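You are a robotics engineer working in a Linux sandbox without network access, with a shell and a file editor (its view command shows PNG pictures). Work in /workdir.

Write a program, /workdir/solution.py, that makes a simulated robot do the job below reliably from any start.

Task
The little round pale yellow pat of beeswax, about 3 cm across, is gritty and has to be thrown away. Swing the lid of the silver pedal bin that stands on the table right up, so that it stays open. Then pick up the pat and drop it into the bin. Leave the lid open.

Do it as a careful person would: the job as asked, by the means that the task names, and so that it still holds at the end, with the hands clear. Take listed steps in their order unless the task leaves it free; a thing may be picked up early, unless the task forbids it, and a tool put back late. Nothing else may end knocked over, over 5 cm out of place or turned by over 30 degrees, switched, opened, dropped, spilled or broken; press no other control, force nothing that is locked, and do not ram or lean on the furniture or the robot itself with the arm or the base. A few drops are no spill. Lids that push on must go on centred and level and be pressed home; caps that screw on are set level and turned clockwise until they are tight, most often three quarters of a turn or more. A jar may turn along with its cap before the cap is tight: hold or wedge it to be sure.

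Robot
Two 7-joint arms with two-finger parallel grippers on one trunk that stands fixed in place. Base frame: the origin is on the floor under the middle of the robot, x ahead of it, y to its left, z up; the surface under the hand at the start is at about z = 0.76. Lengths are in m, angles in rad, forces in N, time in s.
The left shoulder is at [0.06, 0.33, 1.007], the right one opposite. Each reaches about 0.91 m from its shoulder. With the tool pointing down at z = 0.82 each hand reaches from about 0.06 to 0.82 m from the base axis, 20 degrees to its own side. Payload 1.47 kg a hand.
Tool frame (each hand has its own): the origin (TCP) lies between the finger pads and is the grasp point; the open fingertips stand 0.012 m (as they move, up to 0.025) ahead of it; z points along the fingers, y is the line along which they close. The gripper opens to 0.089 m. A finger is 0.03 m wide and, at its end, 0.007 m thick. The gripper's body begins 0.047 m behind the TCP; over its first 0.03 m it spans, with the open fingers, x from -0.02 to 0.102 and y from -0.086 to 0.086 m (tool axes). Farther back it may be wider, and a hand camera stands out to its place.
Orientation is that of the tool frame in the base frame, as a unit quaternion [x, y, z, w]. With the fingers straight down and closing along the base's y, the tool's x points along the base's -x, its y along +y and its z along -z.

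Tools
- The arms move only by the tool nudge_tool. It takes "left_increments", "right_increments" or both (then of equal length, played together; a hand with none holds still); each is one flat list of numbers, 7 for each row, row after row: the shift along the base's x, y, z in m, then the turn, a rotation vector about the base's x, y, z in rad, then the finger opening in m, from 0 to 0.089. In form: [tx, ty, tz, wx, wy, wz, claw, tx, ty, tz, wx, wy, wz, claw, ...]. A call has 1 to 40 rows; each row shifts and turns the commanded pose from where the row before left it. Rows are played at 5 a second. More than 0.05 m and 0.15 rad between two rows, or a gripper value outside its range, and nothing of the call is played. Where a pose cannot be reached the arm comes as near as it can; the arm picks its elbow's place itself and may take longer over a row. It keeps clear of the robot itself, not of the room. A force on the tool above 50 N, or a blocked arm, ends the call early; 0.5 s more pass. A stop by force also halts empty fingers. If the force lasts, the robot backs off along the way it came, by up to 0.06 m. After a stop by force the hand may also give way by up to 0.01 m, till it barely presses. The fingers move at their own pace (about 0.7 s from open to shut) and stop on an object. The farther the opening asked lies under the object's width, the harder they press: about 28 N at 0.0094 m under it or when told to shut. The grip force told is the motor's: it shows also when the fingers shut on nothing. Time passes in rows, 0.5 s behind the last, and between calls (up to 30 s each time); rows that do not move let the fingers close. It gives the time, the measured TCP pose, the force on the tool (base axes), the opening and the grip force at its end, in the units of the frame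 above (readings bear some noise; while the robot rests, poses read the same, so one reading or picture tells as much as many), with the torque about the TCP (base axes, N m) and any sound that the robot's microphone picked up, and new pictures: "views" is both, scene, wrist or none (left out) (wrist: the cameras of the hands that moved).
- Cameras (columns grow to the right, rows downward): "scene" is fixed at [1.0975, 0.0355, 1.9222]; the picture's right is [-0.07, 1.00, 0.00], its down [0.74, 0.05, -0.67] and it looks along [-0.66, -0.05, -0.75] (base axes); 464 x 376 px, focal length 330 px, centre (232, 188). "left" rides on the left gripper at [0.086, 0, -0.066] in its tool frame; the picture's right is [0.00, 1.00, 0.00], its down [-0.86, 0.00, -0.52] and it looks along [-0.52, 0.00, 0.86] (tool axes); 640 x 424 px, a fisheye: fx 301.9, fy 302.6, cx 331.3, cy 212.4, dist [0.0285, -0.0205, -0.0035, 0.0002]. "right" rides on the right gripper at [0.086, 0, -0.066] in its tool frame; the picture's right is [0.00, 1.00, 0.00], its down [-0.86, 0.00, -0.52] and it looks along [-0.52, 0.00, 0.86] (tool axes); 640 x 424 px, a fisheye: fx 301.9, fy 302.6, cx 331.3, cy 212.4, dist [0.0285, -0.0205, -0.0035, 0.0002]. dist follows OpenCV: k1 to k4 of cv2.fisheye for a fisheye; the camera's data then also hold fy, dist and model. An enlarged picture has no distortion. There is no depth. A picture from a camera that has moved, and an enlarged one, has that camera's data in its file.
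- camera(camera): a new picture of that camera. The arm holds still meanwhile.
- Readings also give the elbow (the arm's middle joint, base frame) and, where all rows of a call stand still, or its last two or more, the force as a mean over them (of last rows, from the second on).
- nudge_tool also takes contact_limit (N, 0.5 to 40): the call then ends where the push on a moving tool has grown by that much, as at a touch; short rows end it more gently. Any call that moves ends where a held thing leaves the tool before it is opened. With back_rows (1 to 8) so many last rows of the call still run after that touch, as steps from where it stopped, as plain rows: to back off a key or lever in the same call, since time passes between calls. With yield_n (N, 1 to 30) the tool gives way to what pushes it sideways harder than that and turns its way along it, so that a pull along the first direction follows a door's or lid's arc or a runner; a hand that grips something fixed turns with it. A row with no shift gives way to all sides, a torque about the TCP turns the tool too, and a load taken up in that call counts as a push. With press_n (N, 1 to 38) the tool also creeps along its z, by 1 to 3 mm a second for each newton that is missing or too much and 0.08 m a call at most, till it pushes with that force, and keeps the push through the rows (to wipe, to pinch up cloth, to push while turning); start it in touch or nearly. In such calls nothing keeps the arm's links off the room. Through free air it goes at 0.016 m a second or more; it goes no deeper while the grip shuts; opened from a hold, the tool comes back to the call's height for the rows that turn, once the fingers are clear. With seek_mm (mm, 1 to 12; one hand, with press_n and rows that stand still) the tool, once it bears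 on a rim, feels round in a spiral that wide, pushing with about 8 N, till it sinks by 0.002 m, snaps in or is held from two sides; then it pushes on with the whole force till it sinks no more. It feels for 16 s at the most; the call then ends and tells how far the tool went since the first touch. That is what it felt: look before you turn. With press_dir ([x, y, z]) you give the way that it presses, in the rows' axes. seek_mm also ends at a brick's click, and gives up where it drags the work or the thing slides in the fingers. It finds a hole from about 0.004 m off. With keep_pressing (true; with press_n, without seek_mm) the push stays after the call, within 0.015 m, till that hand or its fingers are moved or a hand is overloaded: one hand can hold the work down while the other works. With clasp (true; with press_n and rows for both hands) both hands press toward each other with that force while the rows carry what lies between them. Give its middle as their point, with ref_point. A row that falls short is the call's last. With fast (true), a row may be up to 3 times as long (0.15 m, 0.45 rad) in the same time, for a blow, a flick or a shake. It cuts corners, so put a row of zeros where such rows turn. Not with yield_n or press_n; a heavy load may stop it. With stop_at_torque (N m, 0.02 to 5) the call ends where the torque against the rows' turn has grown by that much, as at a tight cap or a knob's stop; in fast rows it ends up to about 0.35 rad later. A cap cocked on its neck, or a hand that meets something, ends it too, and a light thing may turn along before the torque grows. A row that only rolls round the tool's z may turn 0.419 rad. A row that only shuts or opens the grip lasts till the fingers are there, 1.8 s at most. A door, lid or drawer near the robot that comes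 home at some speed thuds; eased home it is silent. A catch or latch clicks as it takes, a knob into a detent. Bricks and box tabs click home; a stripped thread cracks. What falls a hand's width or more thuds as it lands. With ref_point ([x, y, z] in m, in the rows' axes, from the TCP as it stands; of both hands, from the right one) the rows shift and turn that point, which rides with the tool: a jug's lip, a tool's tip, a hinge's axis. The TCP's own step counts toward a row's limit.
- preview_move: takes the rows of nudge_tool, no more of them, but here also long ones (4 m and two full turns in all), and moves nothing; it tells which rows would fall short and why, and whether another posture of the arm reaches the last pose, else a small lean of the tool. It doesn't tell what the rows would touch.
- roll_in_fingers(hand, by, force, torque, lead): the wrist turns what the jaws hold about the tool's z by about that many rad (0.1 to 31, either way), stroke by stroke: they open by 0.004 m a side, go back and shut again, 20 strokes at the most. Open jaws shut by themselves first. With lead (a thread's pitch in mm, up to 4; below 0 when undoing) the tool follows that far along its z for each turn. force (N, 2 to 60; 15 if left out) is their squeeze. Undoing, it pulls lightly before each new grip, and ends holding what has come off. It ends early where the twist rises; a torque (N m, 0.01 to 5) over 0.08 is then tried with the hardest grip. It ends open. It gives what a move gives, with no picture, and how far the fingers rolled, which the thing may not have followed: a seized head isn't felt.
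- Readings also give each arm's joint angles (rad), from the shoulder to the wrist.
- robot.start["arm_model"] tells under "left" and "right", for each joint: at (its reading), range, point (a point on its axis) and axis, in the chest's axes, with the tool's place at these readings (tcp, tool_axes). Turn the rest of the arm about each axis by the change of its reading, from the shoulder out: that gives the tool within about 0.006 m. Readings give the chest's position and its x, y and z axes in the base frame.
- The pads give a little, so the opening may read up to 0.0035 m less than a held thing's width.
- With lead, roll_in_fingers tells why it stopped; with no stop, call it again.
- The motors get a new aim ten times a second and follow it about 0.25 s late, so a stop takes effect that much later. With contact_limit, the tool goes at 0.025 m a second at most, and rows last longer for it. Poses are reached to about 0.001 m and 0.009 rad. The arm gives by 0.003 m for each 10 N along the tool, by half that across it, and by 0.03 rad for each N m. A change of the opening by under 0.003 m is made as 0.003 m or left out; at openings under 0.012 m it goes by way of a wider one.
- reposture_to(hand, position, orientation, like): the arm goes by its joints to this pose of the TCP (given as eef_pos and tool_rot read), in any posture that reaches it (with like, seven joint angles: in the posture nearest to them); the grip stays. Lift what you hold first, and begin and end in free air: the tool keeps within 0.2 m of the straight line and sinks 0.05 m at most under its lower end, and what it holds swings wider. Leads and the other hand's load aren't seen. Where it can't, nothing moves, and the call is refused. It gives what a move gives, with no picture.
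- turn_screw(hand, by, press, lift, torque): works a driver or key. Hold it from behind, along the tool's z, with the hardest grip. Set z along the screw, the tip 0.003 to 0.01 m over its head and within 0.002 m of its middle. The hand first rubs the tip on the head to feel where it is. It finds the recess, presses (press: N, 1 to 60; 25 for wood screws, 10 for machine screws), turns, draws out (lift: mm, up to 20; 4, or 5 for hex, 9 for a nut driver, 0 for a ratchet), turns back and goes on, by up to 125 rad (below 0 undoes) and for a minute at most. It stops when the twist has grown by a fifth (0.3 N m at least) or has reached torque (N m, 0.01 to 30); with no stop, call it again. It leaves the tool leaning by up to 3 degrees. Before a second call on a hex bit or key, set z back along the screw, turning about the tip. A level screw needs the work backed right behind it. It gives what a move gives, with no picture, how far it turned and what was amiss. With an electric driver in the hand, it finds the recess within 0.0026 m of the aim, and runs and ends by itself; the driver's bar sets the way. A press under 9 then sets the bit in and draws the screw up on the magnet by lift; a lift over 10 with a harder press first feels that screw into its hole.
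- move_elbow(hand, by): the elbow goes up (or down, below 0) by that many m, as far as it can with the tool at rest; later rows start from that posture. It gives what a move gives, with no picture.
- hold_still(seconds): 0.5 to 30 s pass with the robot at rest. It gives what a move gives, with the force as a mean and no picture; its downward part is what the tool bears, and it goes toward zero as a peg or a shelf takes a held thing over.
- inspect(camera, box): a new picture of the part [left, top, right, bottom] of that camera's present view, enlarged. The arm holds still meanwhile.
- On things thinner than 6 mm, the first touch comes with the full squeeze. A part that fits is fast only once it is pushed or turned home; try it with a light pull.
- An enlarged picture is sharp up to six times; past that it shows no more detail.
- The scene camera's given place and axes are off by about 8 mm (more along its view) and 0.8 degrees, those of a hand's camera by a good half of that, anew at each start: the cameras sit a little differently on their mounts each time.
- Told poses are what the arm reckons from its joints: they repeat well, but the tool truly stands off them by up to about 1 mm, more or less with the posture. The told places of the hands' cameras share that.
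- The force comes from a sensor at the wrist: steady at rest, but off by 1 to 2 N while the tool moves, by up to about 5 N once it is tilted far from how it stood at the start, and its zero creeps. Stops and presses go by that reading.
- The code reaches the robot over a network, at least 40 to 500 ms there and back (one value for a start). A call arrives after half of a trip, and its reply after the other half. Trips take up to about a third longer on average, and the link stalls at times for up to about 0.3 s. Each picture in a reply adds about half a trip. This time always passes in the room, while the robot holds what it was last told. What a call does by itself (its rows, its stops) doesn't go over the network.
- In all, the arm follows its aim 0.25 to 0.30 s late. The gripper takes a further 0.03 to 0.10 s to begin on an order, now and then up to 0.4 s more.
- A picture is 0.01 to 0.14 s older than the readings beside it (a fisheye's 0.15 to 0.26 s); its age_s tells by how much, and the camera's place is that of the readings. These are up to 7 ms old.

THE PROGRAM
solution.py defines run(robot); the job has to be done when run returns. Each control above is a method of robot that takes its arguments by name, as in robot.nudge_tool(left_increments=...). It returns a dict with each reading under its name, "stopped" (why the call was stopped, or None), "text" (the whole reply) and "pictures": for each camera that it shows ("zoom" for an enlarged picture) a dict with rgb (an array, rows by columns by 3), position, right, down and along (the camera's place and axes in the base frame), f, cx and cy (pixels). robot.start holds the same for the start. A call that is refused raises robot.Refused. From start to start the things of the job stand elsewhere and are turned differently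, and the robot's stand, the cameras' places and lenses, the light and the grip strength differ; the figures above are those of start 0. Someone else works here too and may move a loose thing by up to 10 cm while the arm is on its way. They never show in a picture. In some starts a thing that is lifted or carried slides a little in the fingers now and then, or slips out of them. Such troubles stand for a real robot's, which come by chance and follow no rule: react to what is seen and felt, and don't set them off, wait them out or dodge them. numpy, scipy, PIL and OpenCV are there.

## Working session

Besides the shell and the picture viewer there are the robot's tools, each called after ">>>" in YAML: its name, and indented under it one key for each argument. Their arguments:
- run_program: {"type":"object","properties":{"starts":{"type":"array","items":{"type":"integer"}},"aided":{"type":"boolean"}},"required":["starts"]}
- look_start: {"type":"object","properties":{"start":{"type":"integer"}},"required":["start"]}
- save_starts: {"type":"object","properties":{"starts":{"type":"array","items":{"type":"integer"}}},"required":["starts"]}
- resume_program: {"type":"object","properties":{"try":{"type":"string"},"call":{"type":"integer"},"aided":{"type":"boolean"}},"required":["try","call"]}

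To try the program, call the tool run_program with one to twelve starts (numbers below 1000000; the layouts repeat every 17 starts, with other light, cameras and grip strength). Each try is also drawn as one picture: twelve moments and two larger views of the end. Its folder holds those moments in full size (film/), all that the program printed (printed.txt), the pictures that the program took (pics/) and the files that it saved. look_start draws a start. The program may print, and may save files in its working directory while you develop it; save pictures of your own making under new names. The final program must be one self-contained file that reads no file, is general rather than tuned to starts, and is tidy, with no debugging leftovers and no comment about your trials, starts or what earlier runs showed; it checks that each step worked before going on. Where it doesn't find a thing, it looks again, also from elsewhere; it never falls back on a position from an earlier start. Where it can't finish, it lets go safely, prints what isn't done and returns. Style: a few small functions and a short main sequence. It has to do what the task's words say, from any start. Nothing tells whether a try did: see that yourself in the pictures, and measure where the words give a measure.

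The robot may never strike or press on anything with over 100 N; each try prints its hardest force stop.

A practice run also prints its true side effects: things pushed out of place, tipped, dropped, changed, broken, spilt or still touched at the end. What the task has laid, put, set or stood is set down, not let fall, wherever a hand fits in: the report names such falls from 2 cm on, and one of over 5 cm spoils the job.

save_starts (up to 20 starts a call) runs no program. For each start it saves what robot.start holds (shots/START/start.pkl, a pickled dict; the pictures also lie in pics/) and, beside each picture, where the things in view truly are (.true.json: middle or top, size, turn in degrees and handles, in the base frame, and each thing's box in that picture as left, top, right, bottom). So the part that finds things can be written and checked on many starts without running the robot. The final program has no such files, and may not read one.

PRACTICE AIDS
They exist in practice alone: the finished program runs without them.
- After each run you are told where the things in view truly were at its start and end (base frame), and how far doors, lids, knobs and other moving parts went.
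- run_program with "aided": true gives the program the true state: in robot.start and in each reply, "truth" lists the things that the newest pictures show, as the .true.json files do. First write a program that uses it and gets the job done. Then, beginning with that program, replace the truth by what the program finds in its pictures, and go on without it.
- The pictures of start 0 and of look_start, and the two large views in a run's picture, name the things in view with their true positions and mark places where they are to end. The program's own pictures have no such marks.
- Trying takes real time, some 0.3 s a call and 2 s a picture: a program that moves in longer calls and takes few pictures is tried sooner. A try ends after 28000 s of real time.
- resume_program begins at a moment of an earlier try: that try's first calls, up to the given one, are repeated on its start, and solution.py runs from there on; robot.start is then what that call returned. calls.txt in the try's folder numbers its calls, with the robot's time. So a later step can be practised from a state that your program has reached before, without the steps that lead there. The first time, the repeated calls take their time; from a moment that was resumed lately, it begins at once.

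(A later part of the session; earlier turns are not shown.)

```bash
cd /workdir && ls && wc -l dev/main.py && cat dev/main.py
```

```text
dev
pics
runs
shots
solution.py
start0
summ.py
704 dev/main.py
"""Swing up the lid of a pedal bin by its tab, then throw a pat of beeswax into the bin."""
import contextlib
import itertools

import cv2
import numpy as np
from scipy import ndimage
from scipy.spatial.transform import Rotation as Rot

UP = np.array([0.0, 0.0, 1.0])
FINGERS_DOWN = Rot.from_quat([1, 0, 0, 0])
CAMERA_IN_TOOL = np.array([0.086, 0.0, -0.066])
FINGERTIPS = np.array([0.0, 0.0, 0.025])
HAND_BALLS = np.array([(0, 0, 0.005, 0.02), (0, 0.035, -0.03, 0.03), (0, -0.035, -0.03, 0.03),
                       (0, 0.04, -0.07, 0.04), (0, -0.04, -0.07, 0.04), (0.08, 0, -0.07, 0.03),
                       (0, 0, -0.13, 0.055), (0, 0, -0.19, 0.05), (0, 0, -0.26, 0.05)])
OPEN, SHUT = 0.089, 0.0
TABLE_Z, PAT_Z = 0.76, 0.768
BIN_RADIUS, BIN_FLOOR_Z, HINGE_Z, LID_STOP = 0.125, 0.79, 1.109, 94.0


class Trouble(Exception):
    """A step did not work out."""


def flat(angle):
    return np.stack([np.cos(angle), np.sin(angle), np.zeros_like(angle, float)], -1)


def bearing(vector):
    return np.arctan2(vector[1], vector[0])


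def wrap(angle):
    return (angle + np.pi) % (2 * np.pi) - np.pi


def grid(*axes):
    return np.array(list(itertools.product(*axes)))


def maximise(score, guess, span, steps, rounds=4):
    """Grid search round a guess, finer in each round. Gives the best values and their score."""
    best, span, steps = np.array(guess, float), np.array(span, float), np.broadcast_to(steps, len(span))
    for _ in range(rounds):
        tries = best + grid(*[np.linspace(-s, s, n if s else 1) for s, n in zip(span, steps)])
        scores = np.concatenate([score(part) for part in np.array_split(tries, len(tries) // 300 + 1)])
        best, span, steps = tries[scores.argmax()], span * 3 / (steps - 1), np.full(len(span), 7)
    return best, scores.max()


# ---------------------------------------------------------------- cameras

class View:
    """A picture of a hand's fisheye camera."""

    def __init__(self, picture, shift=0.0):
        self.rgb = picture["rgb"].astype(np.float32)
        self.grey = cv2.GaussianBlur(self.rgb.mean(2), (0, 0), 0.8)
        self.position = np.array(picture["position"]) + shift
        self.axes = np.array([picture["right"], picture["down"], picture["along"]])
        self.focus, self.centre = (picture["f"], picture["fy"]), (picture["cx"], picture["cy"])
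        self.dist = [*picture["dist"][::-1], 1.0]

    def sample(self, image, points):
        """The image's values where these points of the room appear; nan outside the picture."""
        x, y, z = np.moveaxis((points - self.position) @ self.axes.T, -1, 0)
        off = np.hypot(x, y) + 1e-9
        angle = np.arctan2(off, z)
        scale = np.where(angle < 1.05, angle * np.polyval(self.dist, angle ** 2) / off, 1e3)
        pixels = [self.centre[1] + self.focus[1] * y * scale, self.centre[0] + self.focus[0] * x * scale]
        return ndimage.map_coordinates(image, pixels, order=1, cval=np.nan)

    def colours(self, points):
        return np.stack([self.sample(self.rgb[..., k], points) for k in range(3)], -1)

    def shades(self, points):
        return np.log(np.nan_to_num(self.colours(points), nan=128) + 20)

    def white(self):
        return np.median(self.rgb[self.grey > np.percentile(self.grey, 80)], 0)

    def contrast(self, dark, *light):
        """From -1 to 1: how much darker the first points look than all of the others."""
        inner = self.sample(self.grey, dark)
        outer = np.min([self.sample(self.grey, points) for points in light], 0)
        return np.nan_to_num(np.tanh(3 * (outer - inner) / (outer + inner + 20)))


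def plane(middle, half, cell, z=PAT_Z):
    """A level raster of points."""
    x, y = (np.arange(m - h, m + h, cell) for m, h in zip(middle, half))
    return np.stack(np.broadcast_arrays(x[:, None], y, z), -1)


def outline(edges, gap):
    """Points just inside and just outside of edges (from, to, outward, count), mirrored in y."""
    points = np.vstack([np.linspace(a, b, n) for a, b, _, n in edges])
    outward = np.vstack([[out] * n for _, _, out, n in edges]) * gap
    return [np.vstack([half, half * [1, -1, 1]]) for half in (points - outward, points + outward)]


def mount_error(picture, tcp, rotation, width):
    """How far the camera sits off its told place (tool axes), judged by the open fingers."""
    y = width / 2
    inside, outside = (tcp + rotation.apply(points) for points in outline([
        ((0.0157, y + 0.007, 0.010), (0.0157, y + 0.007, 0.0), (0, 1, 0), 5),
        ((0.0157, y + 0.006, 0.011), (0.0157, y + 0.002, 0.011), (0, 0, 1), 6),
        ((0.0107, y, 0.011), (-0.0093, y, 0.011), (0, -0.8, 0.6), 6),
        ((-0.0143, y, 0.005), (-0.0143, y, -0.02), (0, -1, 0), 6)], 0.0006))
    view = View(picture)

    def score(errors):
        shifts = rotation.apply(errors)[:, None]
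        step = view.sample(view.grey, outside - shifts) - view.sample(view.grey, inside - shifts)
        return np.nan_to_num(np.tanh(step / 90)).mean(1)

    return maximise(score, [0, 0, 0], [0.017] * 3, 27)[0]


# ---------------------------------------------------------------- hands

def rotation_of(pose):
    """A pose is x, y, z, the level vector by which the fingers lean from straight down, and the camera's bearing."""
    lean = pose[..., 3:] * [1, 1, 0]
    return Rot.from_rotvec(np.cross(lean, UP)) * Rot.from_rotvec(pose[..., 5:] * UP) * FINGERS_DOWN


def pose_at(place, lean=(0, 0), yaw=0.0, part=(0, 0, 0)):
    """The pose that brings a part of the tool (tool axes) to a place."""
    pose = np.array([*place, *lean[:2], yaw], float)
    pose[:3] -= rotation_of(pose).apply(part)
    return pose


def shifted(pose, shift):
    return pose + np.r_[shift, 0, 0, 0]


class Hand:
    def __init__(self, robot, side):
        self.robot, self.side, self.sign = robot, side, 1 if side == "left" else -1
        self.shoulder = np.array(robot.start["arm_model"][side]["point"][0]) + robot.start["chest position"]
        self.rest = pose_at([0.26, 0.47 * self.sign, 1.25], yaw=0.6 * self.sign)
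        self.claw, self.pose, self.source = OPEN, self.rest, None
        self.note(robot.start)
        picture = robot.start["pictures"][side]
        self.mount = mount_error(picture, self.pose[:3], rotation_of(self.pose), self.width)
        self.first_view = View(picture, rotation_of(self.pose).apply(self.mount))

    def heading(self, place):
        return bearing(place[:3] - self.shoulder)

    def note(self, reply):
        rotation = Rot.from_quat(reply[self.side + "_tool_rot"])
        along = rotation.apply(UP)
        lean = flat(bearing(along)) * np.arctan2(np.hypot(*along[:2]), -along[2])
        yaw = (rotation_of(np.r_[0, 0, 0, lean]).inv() * rotation).as_rotvec() @ -UP
        self.pose = pose_at(reply[self.side + "_eef_pos"], lean, yaw)
        self.width, self.heard = reply[self.side + "_width"], reply.get("heard") or ""
        self.twisted = np.abs(reply[self.side + "_joint angles"][:5:2]).max() > 1.2

    def straighten(self):
        """Go to the rest pose with the elbow up and no joint twisted."""
        like = [-self.sign * self.heading(self.rest), -0.6, 0, 1.8, 0, 2.0, 0]
        self.note(self.robot.reposture_to(hand=self.side, position=self.rest[:3].tolist(), like=like,
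                                          orientation=rotation_of(self.rest).as_quat().tolist()))

    def play(self, rows, **options):
        reply = self.robot.nudge_tool(**{self.side + "_increments": np.ravel(rows).tolist()}, views="none", **options)
        self.note(reply)
        return reply["stopped"]

    def glide(self, *goals, pace=0.035, touch=None):
        """Go through the goals. Gives what ended the move early, such as a touch of that many N, or None."""
        poses = [self.pose]
        for goal in goals:
            change = goal - poses[-1]
            count = max(np.linalg.norm(change[:3]) / pace, (np.hypot(*change[3:5]) + abs(change[5])) / 0.12)
            poses += list(np.linspace(poses[-1], goal, int(count) + 2)[1:])
        for first in range(0, len(poses) - 1, 32):
            part = poses[first:first + 33]
            rows = [[*(b - a)[:3], *(rotation_of(b) * rotation_of(a).inv()).as_rotvec(), self.claw]
                    for a, b in zip(part, part[1:])]
            stopped = self.play(rows, **({"contact_limit": touch} if touch else {}))
            if stopped or np.linalg.norm((self.pose - part[-1])[:3]) > 0.015:
                return stopped or "the place is out of reach"
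        return None

    def move(self, *goals, **options):
        hitch = self.glide(*goals, **options)
        if hitch:
            raise Trouble(f"the {self.side} hand stopped short: {hitch}")

    def grip(self, claw):
        self.claw = claw
        self.play([[0, 0, 0, 0, 0, 0, claw]] * 2)

    def holding(self):
        return self.claw == SHUT and self.width > 0.002

    def look(self):
        self.play([[0, 0, 0, 0, 0, 0, self.claw]])
        picture = self.robot.camera(camera=self.side)["pictures"][self.side]
        return View(picture, rotation_of(self.pose).apply(self.mount))


# ---------------------------------------------------------------- the bin

class Bin:
    """Its own axes: x from its middle toward the pedal, y across, z as in the base frame."""

    def __init__(self, *place):
        self.put(*place)

    def put(self, x, y, facing):
        self.place, self.middle, self.front = np.array([x, y, facing]), np.array([x, y, 0.0]), flat(facing)

    def on_lid(self, degrees, out, above=0.0):
        """The point so far out from the hinge and above the lid, with the lid raised by that angle."""
        cos, sin = np.cos(np.radians(degrees)), np.sin(np.radians(degrees))
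        return (self.middle + self.front * (out * cos - above * sin - BIN_RADIUS)
                + UP * (HINGE_Z + out * sin + above * cos))


def placed(places, points):
    """Points in the bin's axes, put into the base frame for each (x, y, facing)."""
    x, y, facing = places.T[:, :, None]
    cos, sin = np.cos(facing), np.sin(facing)
    return np.stack([x + cos * points[:, 0] - sin * points[:, 1],
                     y + sin * points[:, 0] + cos * points[:, 1], 0 * x + points[:, 2]], -1)


def ring_score(view, places):
    """How well the black rings round the bin's top and foot show, on the side toward the camera."""
    toward = np.column_stack([places[:, :2], bearing((view.position[:2] - places[:, :2]).T)])
    arc = flat(np.linspace(-1.1, 1.1, 15))
    rings = [[(0.125, 1.1015), (0.127, 1.092), (0.123, 1.113)], [(0.125, 0.777), (0.123, 0.806), (0.140, 0.76)]]
    return np.mean([view.contrast(*[placed(toward, arc * r + UP * z) for r, z in ring]).mean(1) for ring in rings], 0)


def fittings_score(view, places):
    """How well the outlines of the black pedal and of the lid's black tab show."""
    pedal = outline([((0.177, 0.005, 0.802), (0.177, 0.036, 0.802), (1, 0, 0), 3),
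                     ((0.143, 0.047, 0.802), (0.167, 0.047, 0.802), (0, 1, 0), 3)], 0.005)
    tab = outline([((0.146, 0.004, 1.109), (0.146, 0.028, 1.109), (1, 0, 0), 3),
                   ((0.125, 0.004, 1.114), (0.121, 0.030, 1.114), (-1, 0, 0), 3),
                   ((0.134, 0.036, 1.111), (0.141, 0.035, 1.111), (0, 1, 0), 2)], 0.002)
    faces_camera = np.sum(flat(places[:, 2])[:, :2] * (view.position[:2] - places[:, :2]), 1) > 0.05
    return faces_camera * np.mean([view.contrast(*[placed(places, p) for p in part]).mean(1) for part in (pedal, tab)], 0)


def fit_bin(views, guess, span):
    """The shut bin within that span of a guess at its x, y and facing, or None."""
    def score(places):
        return np.sum([2 * ring_score(view, places) / len(views) + fittings_score(view, places) for view in views], 0)

    place, fit = maximise(score, guess, span, 15)
    dbg("bin", place, fit, [(ring_score(v, place[None])[0].round(2), fittings_score(v, place[None])[0].round(2)) for v in views])
    return Bin(*place) if fit > 0.75 else None


def find_bin(views):
    """The shut bin anywhere in front of the robot, or None."""
    place, _ = maximise(lambda p: sum(ring_score(view, p) for view in views), [0.6, 0, 0], [0.3, 0.5, 0], [76, 126, 2], 3)
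    place, _ = maximise(lambda p: sum(fittings_score(view, p) for view in views), place, [0.006, 0.006, np.pi], [5, 5, 121], 1)
    return fit_bin(views, place, [0.008, 0.008, 0.08])


def lid_angle(view, bin_):
    """How far up the lid stands (degrees), from the underside of its tab; 0 if that is not seen."""
    tab = outline([((0.271, 0.004, 0), (0.271, 0.028, 0), (1, 0, 0), 3),
                   ((0.250, 0.004, 0), (0.246, 0.030, 0), (-1, 0, 0), 3),
                   ((0.253, 0.037, 0), (0.265, 0.035, 0), (0, 1, 0), 3)], 0.003)
    across = np.cross(UP, bin_.front)

    def score(tries):
        degrees, aside = tries.T[:, :, None, None]
        return view.contrast(*[bin_.on_lid(degrees, p[:, :1]) + across * (p[:, 1:2] + aside) for p in tab]).mean(1)

    (degrees, _), fit = maximise(score, [80, 0], [25, 0.02], [51, 21], 2)
    dbg("lid", degrees, fit)
    return degrees if fit > 0.3 else 0.0


def find_mouth(view, bin_):
    """True if the bin's black mouth shows from above; if it has moved, the bin is taken to stand there."""
    circle = flat(np.linspace(0, 2 * np.pi, 24, endpoint=False))

    def score(places):
        outer, *inner = (placed(places, circle * r + UP * HINGE_Z) for r in (0.13, 0.112, 0.1, 0.05))
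        return np.mean([view.contrast(ring, outer) for ring in inner], (0, 2))

    place, fit = maximise(score, bin_.place, [0.12, 0.12, 0], [41, 41, 2], 2)
    dbg("mouth", place, fit)
    if fit > 0.35 and np.linalg.norm(place - bin_.place) > 0.025:
        bin_.put(*place)
    return fit > 0.35


def clearance(hand, bin_, poses):
    """For each pose, the least gap between the bin with its raised lid and balls that stand for hand and forearm."""
    points = poses[:, None, :3] + HAND_BALLS[:, :3] @ rotation_of(poses).inv().as_matrix()
    forearm = points[:, -1:] + (hand.shoulder + UP * 0.2 - points[:, -1:]) * [[0.15], [0.3], [0.45], [0.6]]
    points = np.concatenate([points, forearm], 1)
    body = np.hypot(np.maximum(np.linalg.norm((points - bin_.middle)[..., :2], axis=-1) - BIN_RADIUS, 0),
                    np.maximum(points[..., 2] - HINGE_Z, 0))
    pedal = np.linalg.norm(points - (bin_.middle + bin_.front * 0.14 + UP * 0.79), axis=-1) - 0.055
    off_lid = points - bin_.on_lid(LID_STOP, 0.13, 0.018)
    normal = bin_.on_lid(LID_STOP, 0, 1) - bin_.on_lid(LID_STOP, 0)
    lid = np.hypot(np.maximum(np.linalg.norm(np.cross(off_lid, normal), axis=-1) - 0.13, 0),
                   np.maximum(np.abs(off_lid @ normal) - 0.02, 0))
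    return (np.min([body, pedal, lid], 0) - [*HAND_BALLS[:, 3], 0.06, 0.06, 0.06, 0.06]).min(1)


def way_round(hand, bin_, start, goal):
    """The poses of a short way to the goal that bends round the open bin."""
    blend = np.array([np.interp(np.linspace(0, 3, 19), range(4), weights) for weights in np.eye(4)]).T
< truncated lines 328-409 >
... bin_ or locate_bin(hands)
        hand = hands[0] if bearing(-bin_.front) < -0.35 else hands[1]
        hand.grip(OPEN)
        hand.move(hook_pose(hand, bin_, 0, 0.31, 0.08, 55))
        bin_ = fit_bin([hand.look()], bin_.place, [0.018, 0.018, 0.12])
        is_up = bin_ and swing_lid(hand, bin_)
        hand.move(*[hook_pose(hand, bin_, 0, 0.31, 0.14, 50)] if bin_ else [], hand.rest)
        hand.grip(OPEN)
        if is_up:
            return bin_
        bin_ = None
    raise Trouble("the lid could not be swung up")


# ---------------------------------------------------------------- finding the pat

class Spot:
    """A yellow patch, with how badly its colour, size and shape fit the pat, lying or on edge."""

    def __init__(self, points, cell, yellow, red, light):
        self.points, self.middle = points, points.mean(0)
        narrow, wide = np.linalg.eigvalsh(np.cov(points[:, :2].T))
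        self.traits = np.array([yellow, red, light, np.log(len(points) * cell ** 2 / 5e-4), np.log(wide / narrow) / 2])
        self.misfit = np.linalg.norm((self.traits - [0.33, 0.04, -0.1, -0.15, 0.35]) / [0.08, 0.02, 0.25, 0.35, 0.4])


def tints(colours):
    """Yellowness, redness and lightness of each pixel, against the white of the table."""
    red, green, blue = np.moveaxis(np.log(np.nan_to_num(colours) + 5), -1, 0)
    maps = np.array([green - blue, red - green, green])
    seen = np.isfinite(colours[..., 0])
    bright = seen & (green > np.percentile(green[seen], 90) - 0.6)
    return maps - np.median(maps[:, bright], 1)[:, None, None]


def pat_spots(view, middle, half, cell):
    """The patches on this part of the table that may be the pat, the likeliest first."""
    points = plane(middle, half, cell)
    colours = cv2.GaussianBlur(view.colours(points), (0, 0), 1.2)
    if np.isfinite(colours).mean() < 0.02:
        return []
    yellow, red, light = tints(colours)
    labels, _ = ndimage.label(ndimage.binary_opening((yellow > 0.17) & (red < 0.16) & (light > -0.9), iterations=2))
    spots = []
    for number, box in enumerate(ndimage.find_objects(labels), 1):
        patch = labels[box] == number
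        if 1.2e-4 < patch.sum() * cell ** 2 < 20e-4:
            core = ndimage.distance_transform_edt(np.pad(patch, 1))[1:-1, 1:-1]
            core = core >= core.max() / 2
            spots.append(Spot(points[box][patch], cell, *(np.median(m[box][core]) for m in (yellow, red, light))))
    spots.sort(key=lambda spot: spot.misfit)
    dbg("spots", [(s.middle[:2].round(4).tolist(), s.traits.round(2).tolist(), float(s.misfit.round(1))) for s in spots[:2]])
    return [spot for spot in spots if spot.misfit < 3.5]


def lean_for(hand, bin_, place):
    """The least lean that brings the fingertips to a far place and keeps the wrist off a bin close by."""
    out, to_bin = place - hand.shoulder, (bin_.middle - place)[:2]
    distance, tips_to_wrist, arm = np.linalg.norm(out), 0.282, 0.64
    spread = np.arccos(np.clip((distance ** 2 + tips_to_wrist ** 2 - arm ** 2) / (2 * distance * tips_to_wrist), -1, 1))
    reach = max(np.arctan2(np.hypot(*out[:2]), -out[2]) - spread - 0.272, 0)
    return flat(bearing(out)) * reach + flat(bearing(to_bin)) * np.interp(np.hypot(*to_bin), [0.14, 0.24], [0.55, 0])


def crowding(hand, bin_, poses):
    return 100 * np.maximum(0.02 - clearance(hand, bin_, np.array(poses)), 0)


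def look_down_on(hand, bin_, place):
    """Bring the camera straight over the pat, following it if it has moved. Gives the view and the spot, or None."""
    for _ in range(4):
        heading, away = hand.heading(place), flat(bearing(place - bin_.middle))
        lean = lean_for(hand, bin_, place) + flat(heading) * 0.25
        poses = [pose_at(place + UP * 0.19 + away * aside, lean, heading + turn, part=CAMERA_IN_TOOL)
                 for aside, turn in grid([0, 0.03, 0.06], [0, 0.8, -0.8, 1.6, -1.6, 2.4, -2.4])]
        travel(hand, bin_, poses[crowding(hand, bin_, poses).argmin()])
        view = hand.look()
        spots = pat_spots(view, place, (0.16, 0.16), 0.0006)
        if not spots:
            return None
        if np.linalg.norm(spots[0].middle - place) < 0.025:
            break
        place = spots[0].middle
    return view, spots[0]


def find_pat(hand, bin_):
    """Look over the hand's side of the table from one place after another, and at likely patches from close by."""
    if hand.twisted:
        travel(hand, bin_, hand.rest)
        hand.straighten()
    for ahead, aside, turn in ((0.05, 0.34, 0), (0.17, 0.3, -0.9), (-0.08, 0.36, 0), (0.1, 0.55, 0)):
        place = bin_.middle + [ahead, aside * hand.sign, 1.06]
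        yaw = hand.heading(place) + turn * hand.sign
        travel(hand, bin_, pose_at(place, flat(hand.heading(place)) * 0.55, yaw))
        hand.grip(OPEN)
        for guess in pat_spots(hand.look(), bin_.middle + [0.1, 0.3 * hand.sign, 0], (0.36, 0.42), 0.0012)[:3]:
            sighting = np.hypot(*(guess.middle - bin_.middle)[:2]) > BIN_RADIUS and look_down_on(hand, bin_, guess.middle)
            if sighting:
                return sighting
    return None


# ---------------------------------------------------------------- throwing the pat away

def clutter_round(view, spot, cell=0.001, half=0.06):
    """A function of places near the pat: 0 on bare ground, 1 or more among the edges of other things."""
    points = plane(spot.middle, (half, half), cell)

    def cells(places):
        return np.moveaxis((places - points[0, 0])[..., :2] / cell, -1, 0)

    def edges(shade):
        shadow = ndimage.median(shade, np.minimum(distance.round().astype(int), 16), range(17))
        return ndimage.gaussian_gradient_magnitude(shade - np.interp(distance, range(17), shadow), 1.2)

    off_pat = np.ones(points.shape[:2])
    off_pat[tuple(np.clip(cells(spot.points).round().astype(int), 0, len(points) - 1))] = 0
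    distance = ndimage.gaussian_filter(ndimage.distance_transform_edt(off_pat), 1.5)
    shades, around = view.shades(points), 1.0 * (distance > 6)
    busy = np.interp(np.max([edges(shades[..., k]) for k in range(3)], 0), [0.006, 0.02, 0.2], [0, 1, 3]) * around
    clutter = np.mean([ndimage.gaussian_filter(busy, blur) / ndimage.gaussian_filter(around, blur).clip(0.2)
                       for blur in (4, 9)], 0)
    return lambda places: ndimage.map_coordinates(clutter, cells(places), order=1, mode="nearest")


def walls_round(view, spot):
    """A function of places near the pat: 0 well short of all long straight edges, 1 on one, more beyond it."""
    outward, distances = flat(np.radians(np.arange(0, 360, 5))), np.arange(0.004, 0.04, 0.001)
    lines = grid(distances, np.linspace(-0.036, 0.036, 37)) @ np.stack([outward, np.cross(UP, outward)], 1)
    shades = view.shades(spot.middle + lines).reshape(len(outward), len(distances), -1, 3)
    sharpness = np.abs(np.median(ndimage.gaussian_filter1d(shades, 1.2, axis=1, order=2), 2)).max(2)
    strength = np.interp(sharpness, [0.012, 0.06], [0, 1])
    return lambda places: np.max(strength * (1 + ((outward @ (places - spot.middle).T).max(1)[:, None] - distances) / 0.02))


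def plan_grasp(hand, bin_, view, spot, misses):
    """The pose and the opening that put the fingertips on the barest ground beside the pat."""
    clutter, walls, lean = clutter_round(view, spot), walls_round(view, spot), lean_for(hand, bin_, spot.middle)

    def option(turn, shift):
        yaw = hand.heading(spot.middle) + turn
        along, closing = flat(yaw), flat(yaw + np.pi / 2)
        span = (spot.points - spot.middle) @ closing
        width = np.ptp(span)
        middle = spot.middle + along * shift + closing * (span.max() + span.min()) / 2
        sides = np.outer([-1, 1], width / 2 + np.array([0.005, 0.012])).ravel()
        tips = middle + grid(np.linspace(-0.015, 0.015, 7), sides) @ [along, closing]
        pose = pose_at(middle, lean, yaw, part=FINGERTIPS)
        tried = sum(np.exp(-(np.sin(yaw - old[5]) / 0.4) ** 2 - np.sum((pose - old)[:2] ** 2) / 0.008 ** 2) for old in misses)
        obstacles = 4 * np.mean(clutter(tips) ** 2) + 3 * walls(tips) + tried
        poor_hold = 40 * width + 3000 * shift ** 2 + 8 * shift + abs(lean @ closing)
        return obstacles + poor_hold + 0.005 * abs(turn), pose, width + 0.01

    costs, poses, claws = zip(*itertools.starmap(option, grid(np.linspace(-2.6, 2.6, 53), np.linspace(-0.014, 0.014, 15))))
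    best = np.argmin(costs + crowding(hand, bin_, poses))
    dbg("grasp", poses[best], claws[best])
    return poses[best], claws[best]


def holds_pat(hand):
    """The fingers are held apart by something, and that is yellow."""
    view = hand.look()
    between = grid(np.linspace(-0.025, 0.025, 26), np.linspace(-0.004, 0.004, 5), [0.022])
    red, green, blue = np.log(view.colours(hand.pose[:3] + rotation_of(hand.pose).apply(between)) / view.white() + 0.03).T
    dbg("holds", hand.width, np.mean((green - blue > 0.17) & (red - green < 0.16)))
    return hand.holding() and np.mean((green - blue > 0.17) & (red - green < 0.16)) > 0.1


def feel_down(hand, pose):
    """Lower the hand through this pose till it touches."""
    if not hand.glide(shifted(pose, UP * 0.012), pace=0.01, touch=3):
        hand.glide(shifted(pose, UP * -0.012), pace=0.002, touch=2)


def hover(hand, bin_, pose, height):
    """The pose with the fingertips so much higher."""
    tips = pose[:3] + rotation_of(pose).apply(FINGERTIPS) + UP * height
    return pose_at(tips, lean_for(hand, bin_, tips), pose[5], part=FINGERTIPS)


def pick_pat(hand, bin_, view, spot, misses):
    """One try at the pat. The poses at which the fingers got no hold are added to the misses."""
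    pose, claw = plan_grasp(hand, bin_, view, spot, misses)
    hand.claw = claw
    travel(hand, bin_, hover(hand, bin_, pose, 0.08))
    hand.move(shifted(pose, UP * 0.035), pace=0.015, touch=5)
    spots = pat_spots(hand.look(), spot.middle, (0.1, 0.1), 0.0005)
    if not spots or np.linalg.norm(spots[0].middle - spot.middle) > 0.012:
        raise Trouble("the pat is no longer under the hand")
    closing = flat(pose[5] + np.pi / 2)
    hand.source = shifted(pose, closing * (closing @ (spots[0].middle - spot.middle)))
    feel_down(hand, hand.source)
    leeway = min(0.0005 * len(misses), 0.002)
    misses.append(pose)
    dbg("height", hand.pose[2] - pose[2])
    if hand.pose[2] > pose[2] + leeway:
        raise Trouble("a finger came down on something beside the pat")
    hand.grip(SHUT)
    if not 0.007 < hand.width < 0.03:
        hand.grip(claw)
        raise Trouble("the fingers did not shut on the pat")
    hand.move(shifted(hand.pose, UP * 0.03), hover(hand, bin_, pose, 0.08), pace=0.015)
    if not holds_pat(hand):
        raise Trouble("the fingers did not get hold of the pat")
    misses.clear()


def drop_pose(hand, bin_, place, lean):
    """The pose with the fingertips at this place, leaning along or toward the lid, camera uppermost."""
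    inward = bearing(-bin_.front)
    heading = inward + np.clip(wrap(hand.heading(bin_.middle) - inward), -1.4, 1.4)
    return pose_at(place, flat(heading) * lean, heading, part=FINGERTIPS)


def go_over_mouth(hand, bin_):
    """Keep low over the table till beside the bin, rise there, go over its rim and see where its mouth is."""
    beside, over = flat(1.35 * hand.sign) * 0.29, bin_.front * 0.02 + UP * 1.16
    way = [drop_pose(hand, bin_, bin_.middle + place, lean)
           for place, lean in ((beside + UP * 0.87, 0.6), (beside + UP * 1.15, 1.15), (over, 1.0), (over, 0.6))]
    travel(hand, bin_, *(way if hand.pose[2] < HINGE_Z else way[-1:]), pace=0.025)
    if not find_mouth(hand.look(), bin_):
        raise Trouble("the bin's open mouth is not under the hand")


def drop_pat(hand, bin_):
    """Open the fingers in the bin's mouth. True if they held the pat till then and it is heard to land."""
    low, high = (drop_pose(hand, bin_, bin_.middle + bin_.front * 0.02 + UP * z, 0.6) for z in (1.125, 1.16))
    hand.move(low, pace=0.015)
    held = hand.holding()
    hand.grip(OPEN)
    landed = held and "thud" in hand.heard
    hand.move(high)
    return landed


def pat_in_bin(hand, bin_):
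    """A yellow patch shows on the black floor of the bin."""
    view, points = hand.look(), plane(bin_.middle, (0.11, 0.11), 0.002, BIN_FLOOR_Z)
    red, green, blue = cv2.GaussianBlur(np.nan_to_num(view.colours(points)) / view.white(), (0, 0), 1.5).T
    inside = np.linalg.norm((points - bin_.middle)[..., :2], axis=-1).T < 0.115
    yellow = inside & (green - blue > 0.025) & (green > 1.2 * blue) & (red < 1.3 * green)
    dbg("in bin", yellow.sum(), (green - blue)[inside].max())
    return yellow.sum() >= 20


def let_go(hand, bin_):
    """Put whatever the hand holds back where it came from, and lift the hand clear of the table."""
    if hand.holding():
        travel(hand, bin_, shifted(hand.source, UP * 0.03))
        feel_down(hand, hand.source)
        hand.grip(hand.width + 0.012)
    if hand.pose[2] < TABLE_Z + 0.1:
        hand.glide(shifted(hand.pose, UP * 0.03), hover(hand, bin_, hand.pose, TABLE_Z + 0.12 - hand.pose[2]), pace=0.02)


def discard_pat(hand, bin_):
    """True once the pat is in the bin; False if this hand does not find it or cannot bring it there."""
    misses = []
    for _ in range(12):
        try:
            sighting = find_pat(hand, bin_)
            if not sighting:
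                return False
            pick_pat(hand, bin_, *sighting, misses)
            go_over_mouth(hand, bin_)
            if drop_pat(hand, bin_) or pat_in_bin(hand, bin_):
                return True
        except Trouble as trouble:
            print(f"Trying again: {trouble}")
            let_go(hand, bin_)
            if hand.pose[2] > HINGE_Z:
                hand.grip(OPEN)
                go_over_mouth(hand, bin_)
                if pat_in_bin(hand, bin_):
                    return True
    return False


def give_up(robot, hands, bin_):
    for hand in hands:
        with contextlib.suppress(Trouble, robot.Refused):
            let_go(hand, bin_)
            hand.glide(hand.rest, touch=5)


def run(robot):
    hands = [Hand(robot, side) for side in ("left", "right")]
    bin_, left_to_do = None, "the lid is not up and the pat is not in the bin"
    try:
        for hand in hands:
            hand.straighten()
        bin_ = open_lid(hands, find_bin([hand.first_view for hand in hands]))
        left_to_do = "the pat is not in the bin"
        for hand in hands:
            done = discard_pat(hand, bin_)
            left_to_do = "the hand is not clear of the bin" if done else left_to_do
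            travel(hand, bin_, hand.rest)
            if done:
                print("Done: the lid is up and the pat is in the bin.")
                return
        raise Trouble("neither hand could find it or bring it there")
    except (Trouble, robot.Refused) as trouble:
        give_up(robot, hands, bin_)
        print(f"Not done: {left_to_do} ({trouble}).")
```

```bash
cd /workdir && cat dev/logger.py && cat dev/t21.py && cat dev/t31.py && cat dev/sim.py && ls runs | tail -30
```

```text
# ---- practice-only logging
import pickle as _pk, time as _tm
_LOG = []
_out = open('log.txt', 'w'); _print = print
def _p(*a): _print(*a, file=_out, flush=True)
def print(*a): _p(*a); _print(*a)
def dbg(*a):
    _p("   #", *[np.round(x, 4).tolist() if isinstance(x, (np.ndarray, float)) else x for x in a])
class _Spy:
    def __init__(s, r):
        s.r, s.start, s.n, s.T, s.Refused = r, r.start, 0, {}, r.Refused
        s.tr(r.start)
    def tr(s, rep):
        for t in rep.get("truth", []):
            if t["name"] in ("bin", "bin lid", "pat of beeswax"):
                v = t["now"] if t["name"] == "bin lid" else (t["centre"], t["yaw"], t["tilt"])
                if s.T.get(t["name"]) != v: _p("   TRUE", t["name"], v)
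                s.T[t["name"]] = v
    def __getattr__(s, name):
        def call(**k):
            rep = getattr(s.r, name)(**k); s.n += 1
            if name == "reposture_to": _p(s.n, rep["time"], "reposture", k["hand"], rep[k["hand"] + "_eef_pos"], np.round(rep[k["hand"] + "_joint angles"], 2).tolist(), rep["stopped"])
            if name == "nudge_tool":
                h = "left" if "left_increments" in k else "right"
                ex = [l[:150] for l in rep["text"].split("\n") if not l.startswith(("left_", "right_", "chest", "time", "left joints", "right joints"))]
                n = len(k[h + "_increments"]) // 7
                if n > 1 or ex or np.any(k[h + "_increments"][:6]):
                    _p(s.n, rep["time"], h[0], n, rep[h + "_eef_pos"], rep[h + "_contact_force"], rep[h + "_width"], np.round(rep[h + "_joint angles"], 2).tolist(), ex or "")
            s.tr(rep)
            _LOG.append((s.n, name, {a: b for a, b in rep.items() if a not in ("text", "truth")}, dict(s.T)))
            return rep
        return call
_run = run
def run(robot):
    try: _run(_Spy(robot))
    finally: _pk.dump((robot.start, _LOG), open("log.pkl", "wb"))
from sim import *
for _ in [0]:
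  for i in range(17):
    T,r,bin_,hands=setup(i)
    p=np.array(T['pat of beeswax']['centre']); p[2]=0.768
    out=pat_stage(r,hands[0],bin_,p,np.radians(60),False,-1)
    print(i,int(np.degrees(bin_.place[2])%360),f'edge{p[0]-0.38:.2f}',out[out.index("pick"):])
from t11 import *
import glob
R=[];F=[]
for run in sorted(glob.glob('runs/01*/log.pkl')):
    run=run.split('/')[1]
    for n,v,r,T in views(run):
        p=np.array(T['pat of beeswax'][0]); b=np.array(T['bin'][0])
        if p[2]>0.78 or r['left_grip_force']>5: continue
        z=v.position[2]; S=[]; m.dbg=lambda k,l:S.extend(l)
        if 1.1<z<1.2 and r['left_eef_pos'][2]<1.08: k='survey'; m.pat_spots(v,b*[1,1,0]+[0.1,0.3,0],(0.36,0.42),0.0012)
        elif 0.93<z<0.98: k='close'; m.pat_spots(v,p,(0.16,0.16),0.0006)
        elif z<0.92: k='near'; m.pat_spots(v,p,(0.1,0.1),0.0005)
        else: continue
        ok=[s for s in S if np.linalg.norm(s[0]-p[:2])<0.02]
        R.append((k,T['pat of beeswax'][2] in range(30,150),ok[0][2] if ok else 99,run,n,ok[0][1] if ok else p))
        F+=[(s[2],k,run,n,s[0],s[1]) for s in S if s not in ok]
for k in('survey','close','near'):
    for e in(False,True):
        X=sorted([x for x in R if x[:2]==(k,e)],key=lambda x:-x[2]); print(k,e,len(X),np.percentile([x[2] for x in X],[50,90]))
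        for x in X[:3]: print('    ',x[2:])
for f in sorted(F)[:6]: print(f)
import sys,pickle,json,glob,numpy as np,time
sys.path.insert(0,'/workdir/dev')
import main as m
from kin import Arm,M
from scipy.spatial.transform import Rotation as Rot
m.dbg=lambda *a:None
m.mount_error=lambda *a:np.zeros(3)
def truth(i):
    out={}
    for f in glob.glob(f'/workdir/shots/{i}/pics/*.true.json'):
        d=json.load(open(f)); d=d if isinstance(d,list) else d.get('things',d)
        for t in d: out[t['name']]=t
    return out
class Fake:
    def __init__(s,i):
        s.start=pickle.load(open(f'/workdir/shots/{i}/start.pkl','rb')); s.arm={h:Arm(M[h]) for h in M}
        s.q={h:np.array(s.start[h+'_joint angles']) for h in M}; s.trace=[]; s.t=0
    def reply(s):
        r={'stopped':None}
        for h in M:
            x,R,_,_=s.arm[h].fk(s.q[h]); r[h+'_eef_pos']=x; r[h+'_tool_rot']=Rot.from_matrix(R).as_quat(); r[h+'_width']=0.02; r[h+'_joint angles']=s.q[h]
        return r
    def reposture_to(s,hand,position,orientation,like):
        s.q[hand],e=s.arm[hand].ik(like,np.array(position),Rot.from_quat(orientation),n=100); return s.reply()
    def nudge_tool(s,views=None,contact_limit=None,**k):
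        h='left' if 'left_increments' in k else 'right'; a=s.arm[h]; x,R,_,_=a.fk(s.q[h]); R=Rot.from_matrix(R)
        for row in np.reshape(k[h+'_increments'],(-1,7)):
            assert np.linalg.norm(row[:3])<=0.05 and np.linalg.norm(row[3:6])<=0.15
            for _ in range(2):
                x=x+row[:3]/2; R=Rot.from_rotvec(row[3:6]/2)*R; s.q[h],e=a.ik(s.q[h],x,R); s.trace.append((h,s.q[h].copy(),e))
        return s.reply()
def gaps(bin_,pts,rad):
    body=np.hypot(np.maximum(np.linalg.norm((pts-bin_.middle)[:,:2],axis=1)-0.125,0),np.maximum(pts[:,2]-1.109,0))
    off=pts-bin_.on_lid(94,0.13,0.018); n=bin_.on_lid(94,0,1)-bin_.on_lid(94,0)
    lid=np.hypot(np.maximum(np.linalg.norm(np.cross(off,n),axis=1)-0.13,0),np.maximum(np.abs(off@n)-0.02,0))
    return (np.minimum(body,lid)-rad).min()
def report(r,bin_,tag,links=True):
    mg=9;e=0;g=9;gh=9;xm=9;j3=0;low=9
    for h,q,err in r.trace:
        a=r.arm[h]; x,R,P,A=a.fk(q); mm=a.margin(q)
        if mm.min()<mg: mg=mm.min(); jm=mm.argmin()+1
        e=max(e,err); j3=max(j3,abs(q[2]))
        pts=np.vstack([np.linspace(P[0],P[2],4),np.linspace(P[2],P[3],2),np.linspace(P[3],P[4],8),np.linspace(P[4],P[6]-R[:,2]*0.1,3)])
        g=min(g,gaps(bin_,pts,0.05)); gh=min(gh,gaps(bin_,x+m.HAND_BALLS[:,:3]@R.T,m.HAND_BALLS[:,3])); xm=min(xm,(x+R[:,2]*0.022)[0]); low=min(low,pts[:,2].min())
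    n=len(r.trace)/10; r.trace=[]
    return f"{tag} {n:.0f}s mg{mg:.2f}(j{jm}) j3 {j3:.1f} "+(f"ERR{e:.3f} " if e>0.002 else "")+(f"arm{g:.3f} hand{gh:.3f} " if links else f"arm{g:.3f} ")+(f"x{xm:.2f} " if tag=='carry' else '')
def pat_stage(r,hand,bin_,p,closing,full=True,flip=1):
    class V: pass
    sp=V(); sp.middle=p
    hand.look=lambda:None
    m.pat_spots=lambda *a:[sp]
    m.find_mouth=lambda v,b:b
    m.find_pat(hand,bin_); out=report(r,bin_,'find')
    lean=m.lean_for(hand,bin_,p); hd=hand.heading(p)
    yaws=[y for y in (closing-2*np.pi,closing-np.pi,closing,closing+np.pi) if abs(y-hd)<=2.6] if closing is not None else hd+np.linspace(-2.4,2.4,49)
    poses=[m.pose_at(p,lean,y,part=m.FINGERTIPS) for y in yaws]
    pose=poses[np.argmin(m.crowding(hand,bin_,poses)+0.005*abs(np.array(yaws)-hd)+(flip<0)*0.1*np.sign(yaws))]
    m.travel(hand,bin_,m.hover(hand,bin_,pose,0.08)); hand.move(m.shifted(pose,m.UP*0.035),pose,m.shifted(pose,m.UP*0.03),m.hover(hand,bin_,pose,0.08)); out+=report(r,bin_,'pick')
    m.go_over_mouth(hand,bin_); out+=report(r,bin_,'carry')
    if full: m.drop_pat(hand,bin_); m.travel(hand,bin_,hand.rest); out+=report(r,bin_,'back')
    return out
def setup(i):
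    T=truth(i); r=Fake(i); bin_=m.Bin(*T['bin']['centre'][:2],m.wrap(np.radians(T['bin']['yaw']-90)))
    hands=[m.Hand(r,s) for s in('left','right')]
    for h in hands: h.straighten(); h.look=lambda:None
    m.fit_bin=lambda *a:bin_; m.lid_angle=lambda *a:94
    return T,r,bin_,hands
if __name__=='__main__':
    for i in range(17):
        T,r,bin_,hands=setup(i); t=time.time()
        m.open_lid(hands,bin_); out=report(r,bin_,'lid',False)
        p=np.array(T['pat of beeswax']['centre']); p[2]=0.768
        out+=pat_stage(r,hands[0],bin_,p,np.radians(65))
        print(i,int(np.degrees(bin_.place[2])%360),f'edge{p[0]-0.38:.2f}',out,f'{time.time()-t:.0f}')
002_start0
003_start0
004_start2
008_start2
009_start0
009_start1
009_start11
009_start12
009_start13
009_start3
010_start1
010_start11
010_start12
010_start2
011_start10
011_start14
011_start15
011_start16
011_start4
011_start5
011_start6
011_start7
011_start8
011_start9
012_start13
012_start14
012_start4
012_start5
012_start7
012_start9
```

```bash
cd /workdir && sed -n 322,412p dev/main.py
```

```text
    def gaps(bends):
        return clearance(hand, bin_, (blend @ corners(bends)).reshape(-1, 6)).reshape(len(bends), -1)

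    def score(bends):
        strain = np.sum(np.diff(corners(bends), axis=1) ** 2, (1, 2))
        return -strain - 100 * np.sum(np.maximum(0.03 - gaps(bends), 0) ** 2, 1)

    bends = np.zeros(4)
    if gaps(bends[None]).min() < 0.03:
        bends, _ = maximise(score, bends, [0.15] * 4, 7, 3)
    gap = gaps(bends[None])[0]
    dbg("way", corners(bends)[0, 1:, :3].round(2), gap.min().round(3))
    if gap.min() < min(gap[0] - 0.005, 0):
        raise Trouble("there is no free way past the bin")
    return list(corners(bends)[0, 1:])


def travel(hand, bin_, *goals, **options):
    way = [hand.pose]
    for goal in goals:
        way += way_round(hand, bin_, way[-1], goal)
    hand.move(*way[1:], **options)


# ---------------------------------------------------------------- opening the lid

def locate_bin(hands):
    """Look for the shut bin with both hands' cameras, from one place after another."""
    for x, y in ((0.3, 0.38), (0.42, 0.42), (0.24, 0.5)):
        for hand in hands:
            hand.move(pose_at([x, y * hand.sign, 1.25], yaw=3.0 * hand.sign))
        bin_ = find_bin([hand.look() for hand in hands])
        for hand in hands:
            hand.move(hand.rest)
        if bin_:
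            return bin_
    raise Trouble("the bin was not found")


def hook_pose(hand, bin_, degrees, out, above, tilt):
    """The pose, camera uppermost, with the fingertips' upper corner at this point of the lid's axes."""
    inward = bearing(-bin_.front)
    heading = inward + np.clip(wrap(hand.heading(bin_.middle) - inward), -0.3, 0.3)
    return pose_at(bin_.on_lid(degrees, out, above), flat(heading) * np.radians(tilt), heading,
                   part=FINGERTIPS + [0.015, 0, 0])


def swing_lid(hand, bin_):
    """Put the shut fingertips under the tab, lead the lid up along its arc and ease it onto its stop.

    True if the lid is then seen to stay up by itself.
    """
    def pose(*where):
        return hook_pose(hand, bin_, *where)

    hand.grip(SHUT)
    hand.move(pose(0, 0.30, 0.03, 55))
    arc = [pose(d, np.interp(d, [4, 35], [0.26, 0.243]), 0, np.interp(d, [35, 85], [55, 75]))
           for d in (0, 4, *range(14, 86, 7))]
    hitch = (hand.glide(pose(0, 0.29, -0.025, 55), pose(0, 0.26, -0.025, 55), pace=0.01, touch=4)
             or hand.glide(*arc, pace=0.012, touch=10))
    if hitch:
        hand.glide(*[below for below in arc[::-1] if below[2] < hand.pose[2]], pace=0.012, touch=10)
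        hand.move(shifted(hand.pose, bin_.front * 0.06), pace=0.015)
        return False
    for _ in range(2):
        hand.glide(pose(LID_STOP + 2, 0.243, 0, 75), pace=0.002, touch=2.5)
        hand.move(pose(90, 0.235, -0.12, 75), pace=0.02)
        degrees = lid_angle(hand.look(), bin_)
        if not 0 < degrees < 88:
            break
    return degrees >= 88


def open_lid(hands, bin_):
    """Gives the bin as last seen, once its lid stays up."""
    for _ in range(4):
        bin_ = bin_ or locate_bin(hands)
        hand = hands[0] if bearing(-bin_.front) < -0.35 else hands[1]
        hand.grip(OPEN)
        hand.move(hook_pose(hand, bin_, 0, 0.31, 0.08, 55))
        bin_ = fit_bin([hand.look()], bin_.place, [0.018, 0.018, 0.12])
        is_up = bin_ and swing_lid(hand, bin_)
        hand.move(*[hook_pose(hand, bin_, 0, 0.31, 0.14, 50)] if bin_ else [], hand.rest)
        hand.grip(OPEN)
        if is_up:
            return bin_
        bin_ = None
    raise Trouble("the lid could not be swung up")
```

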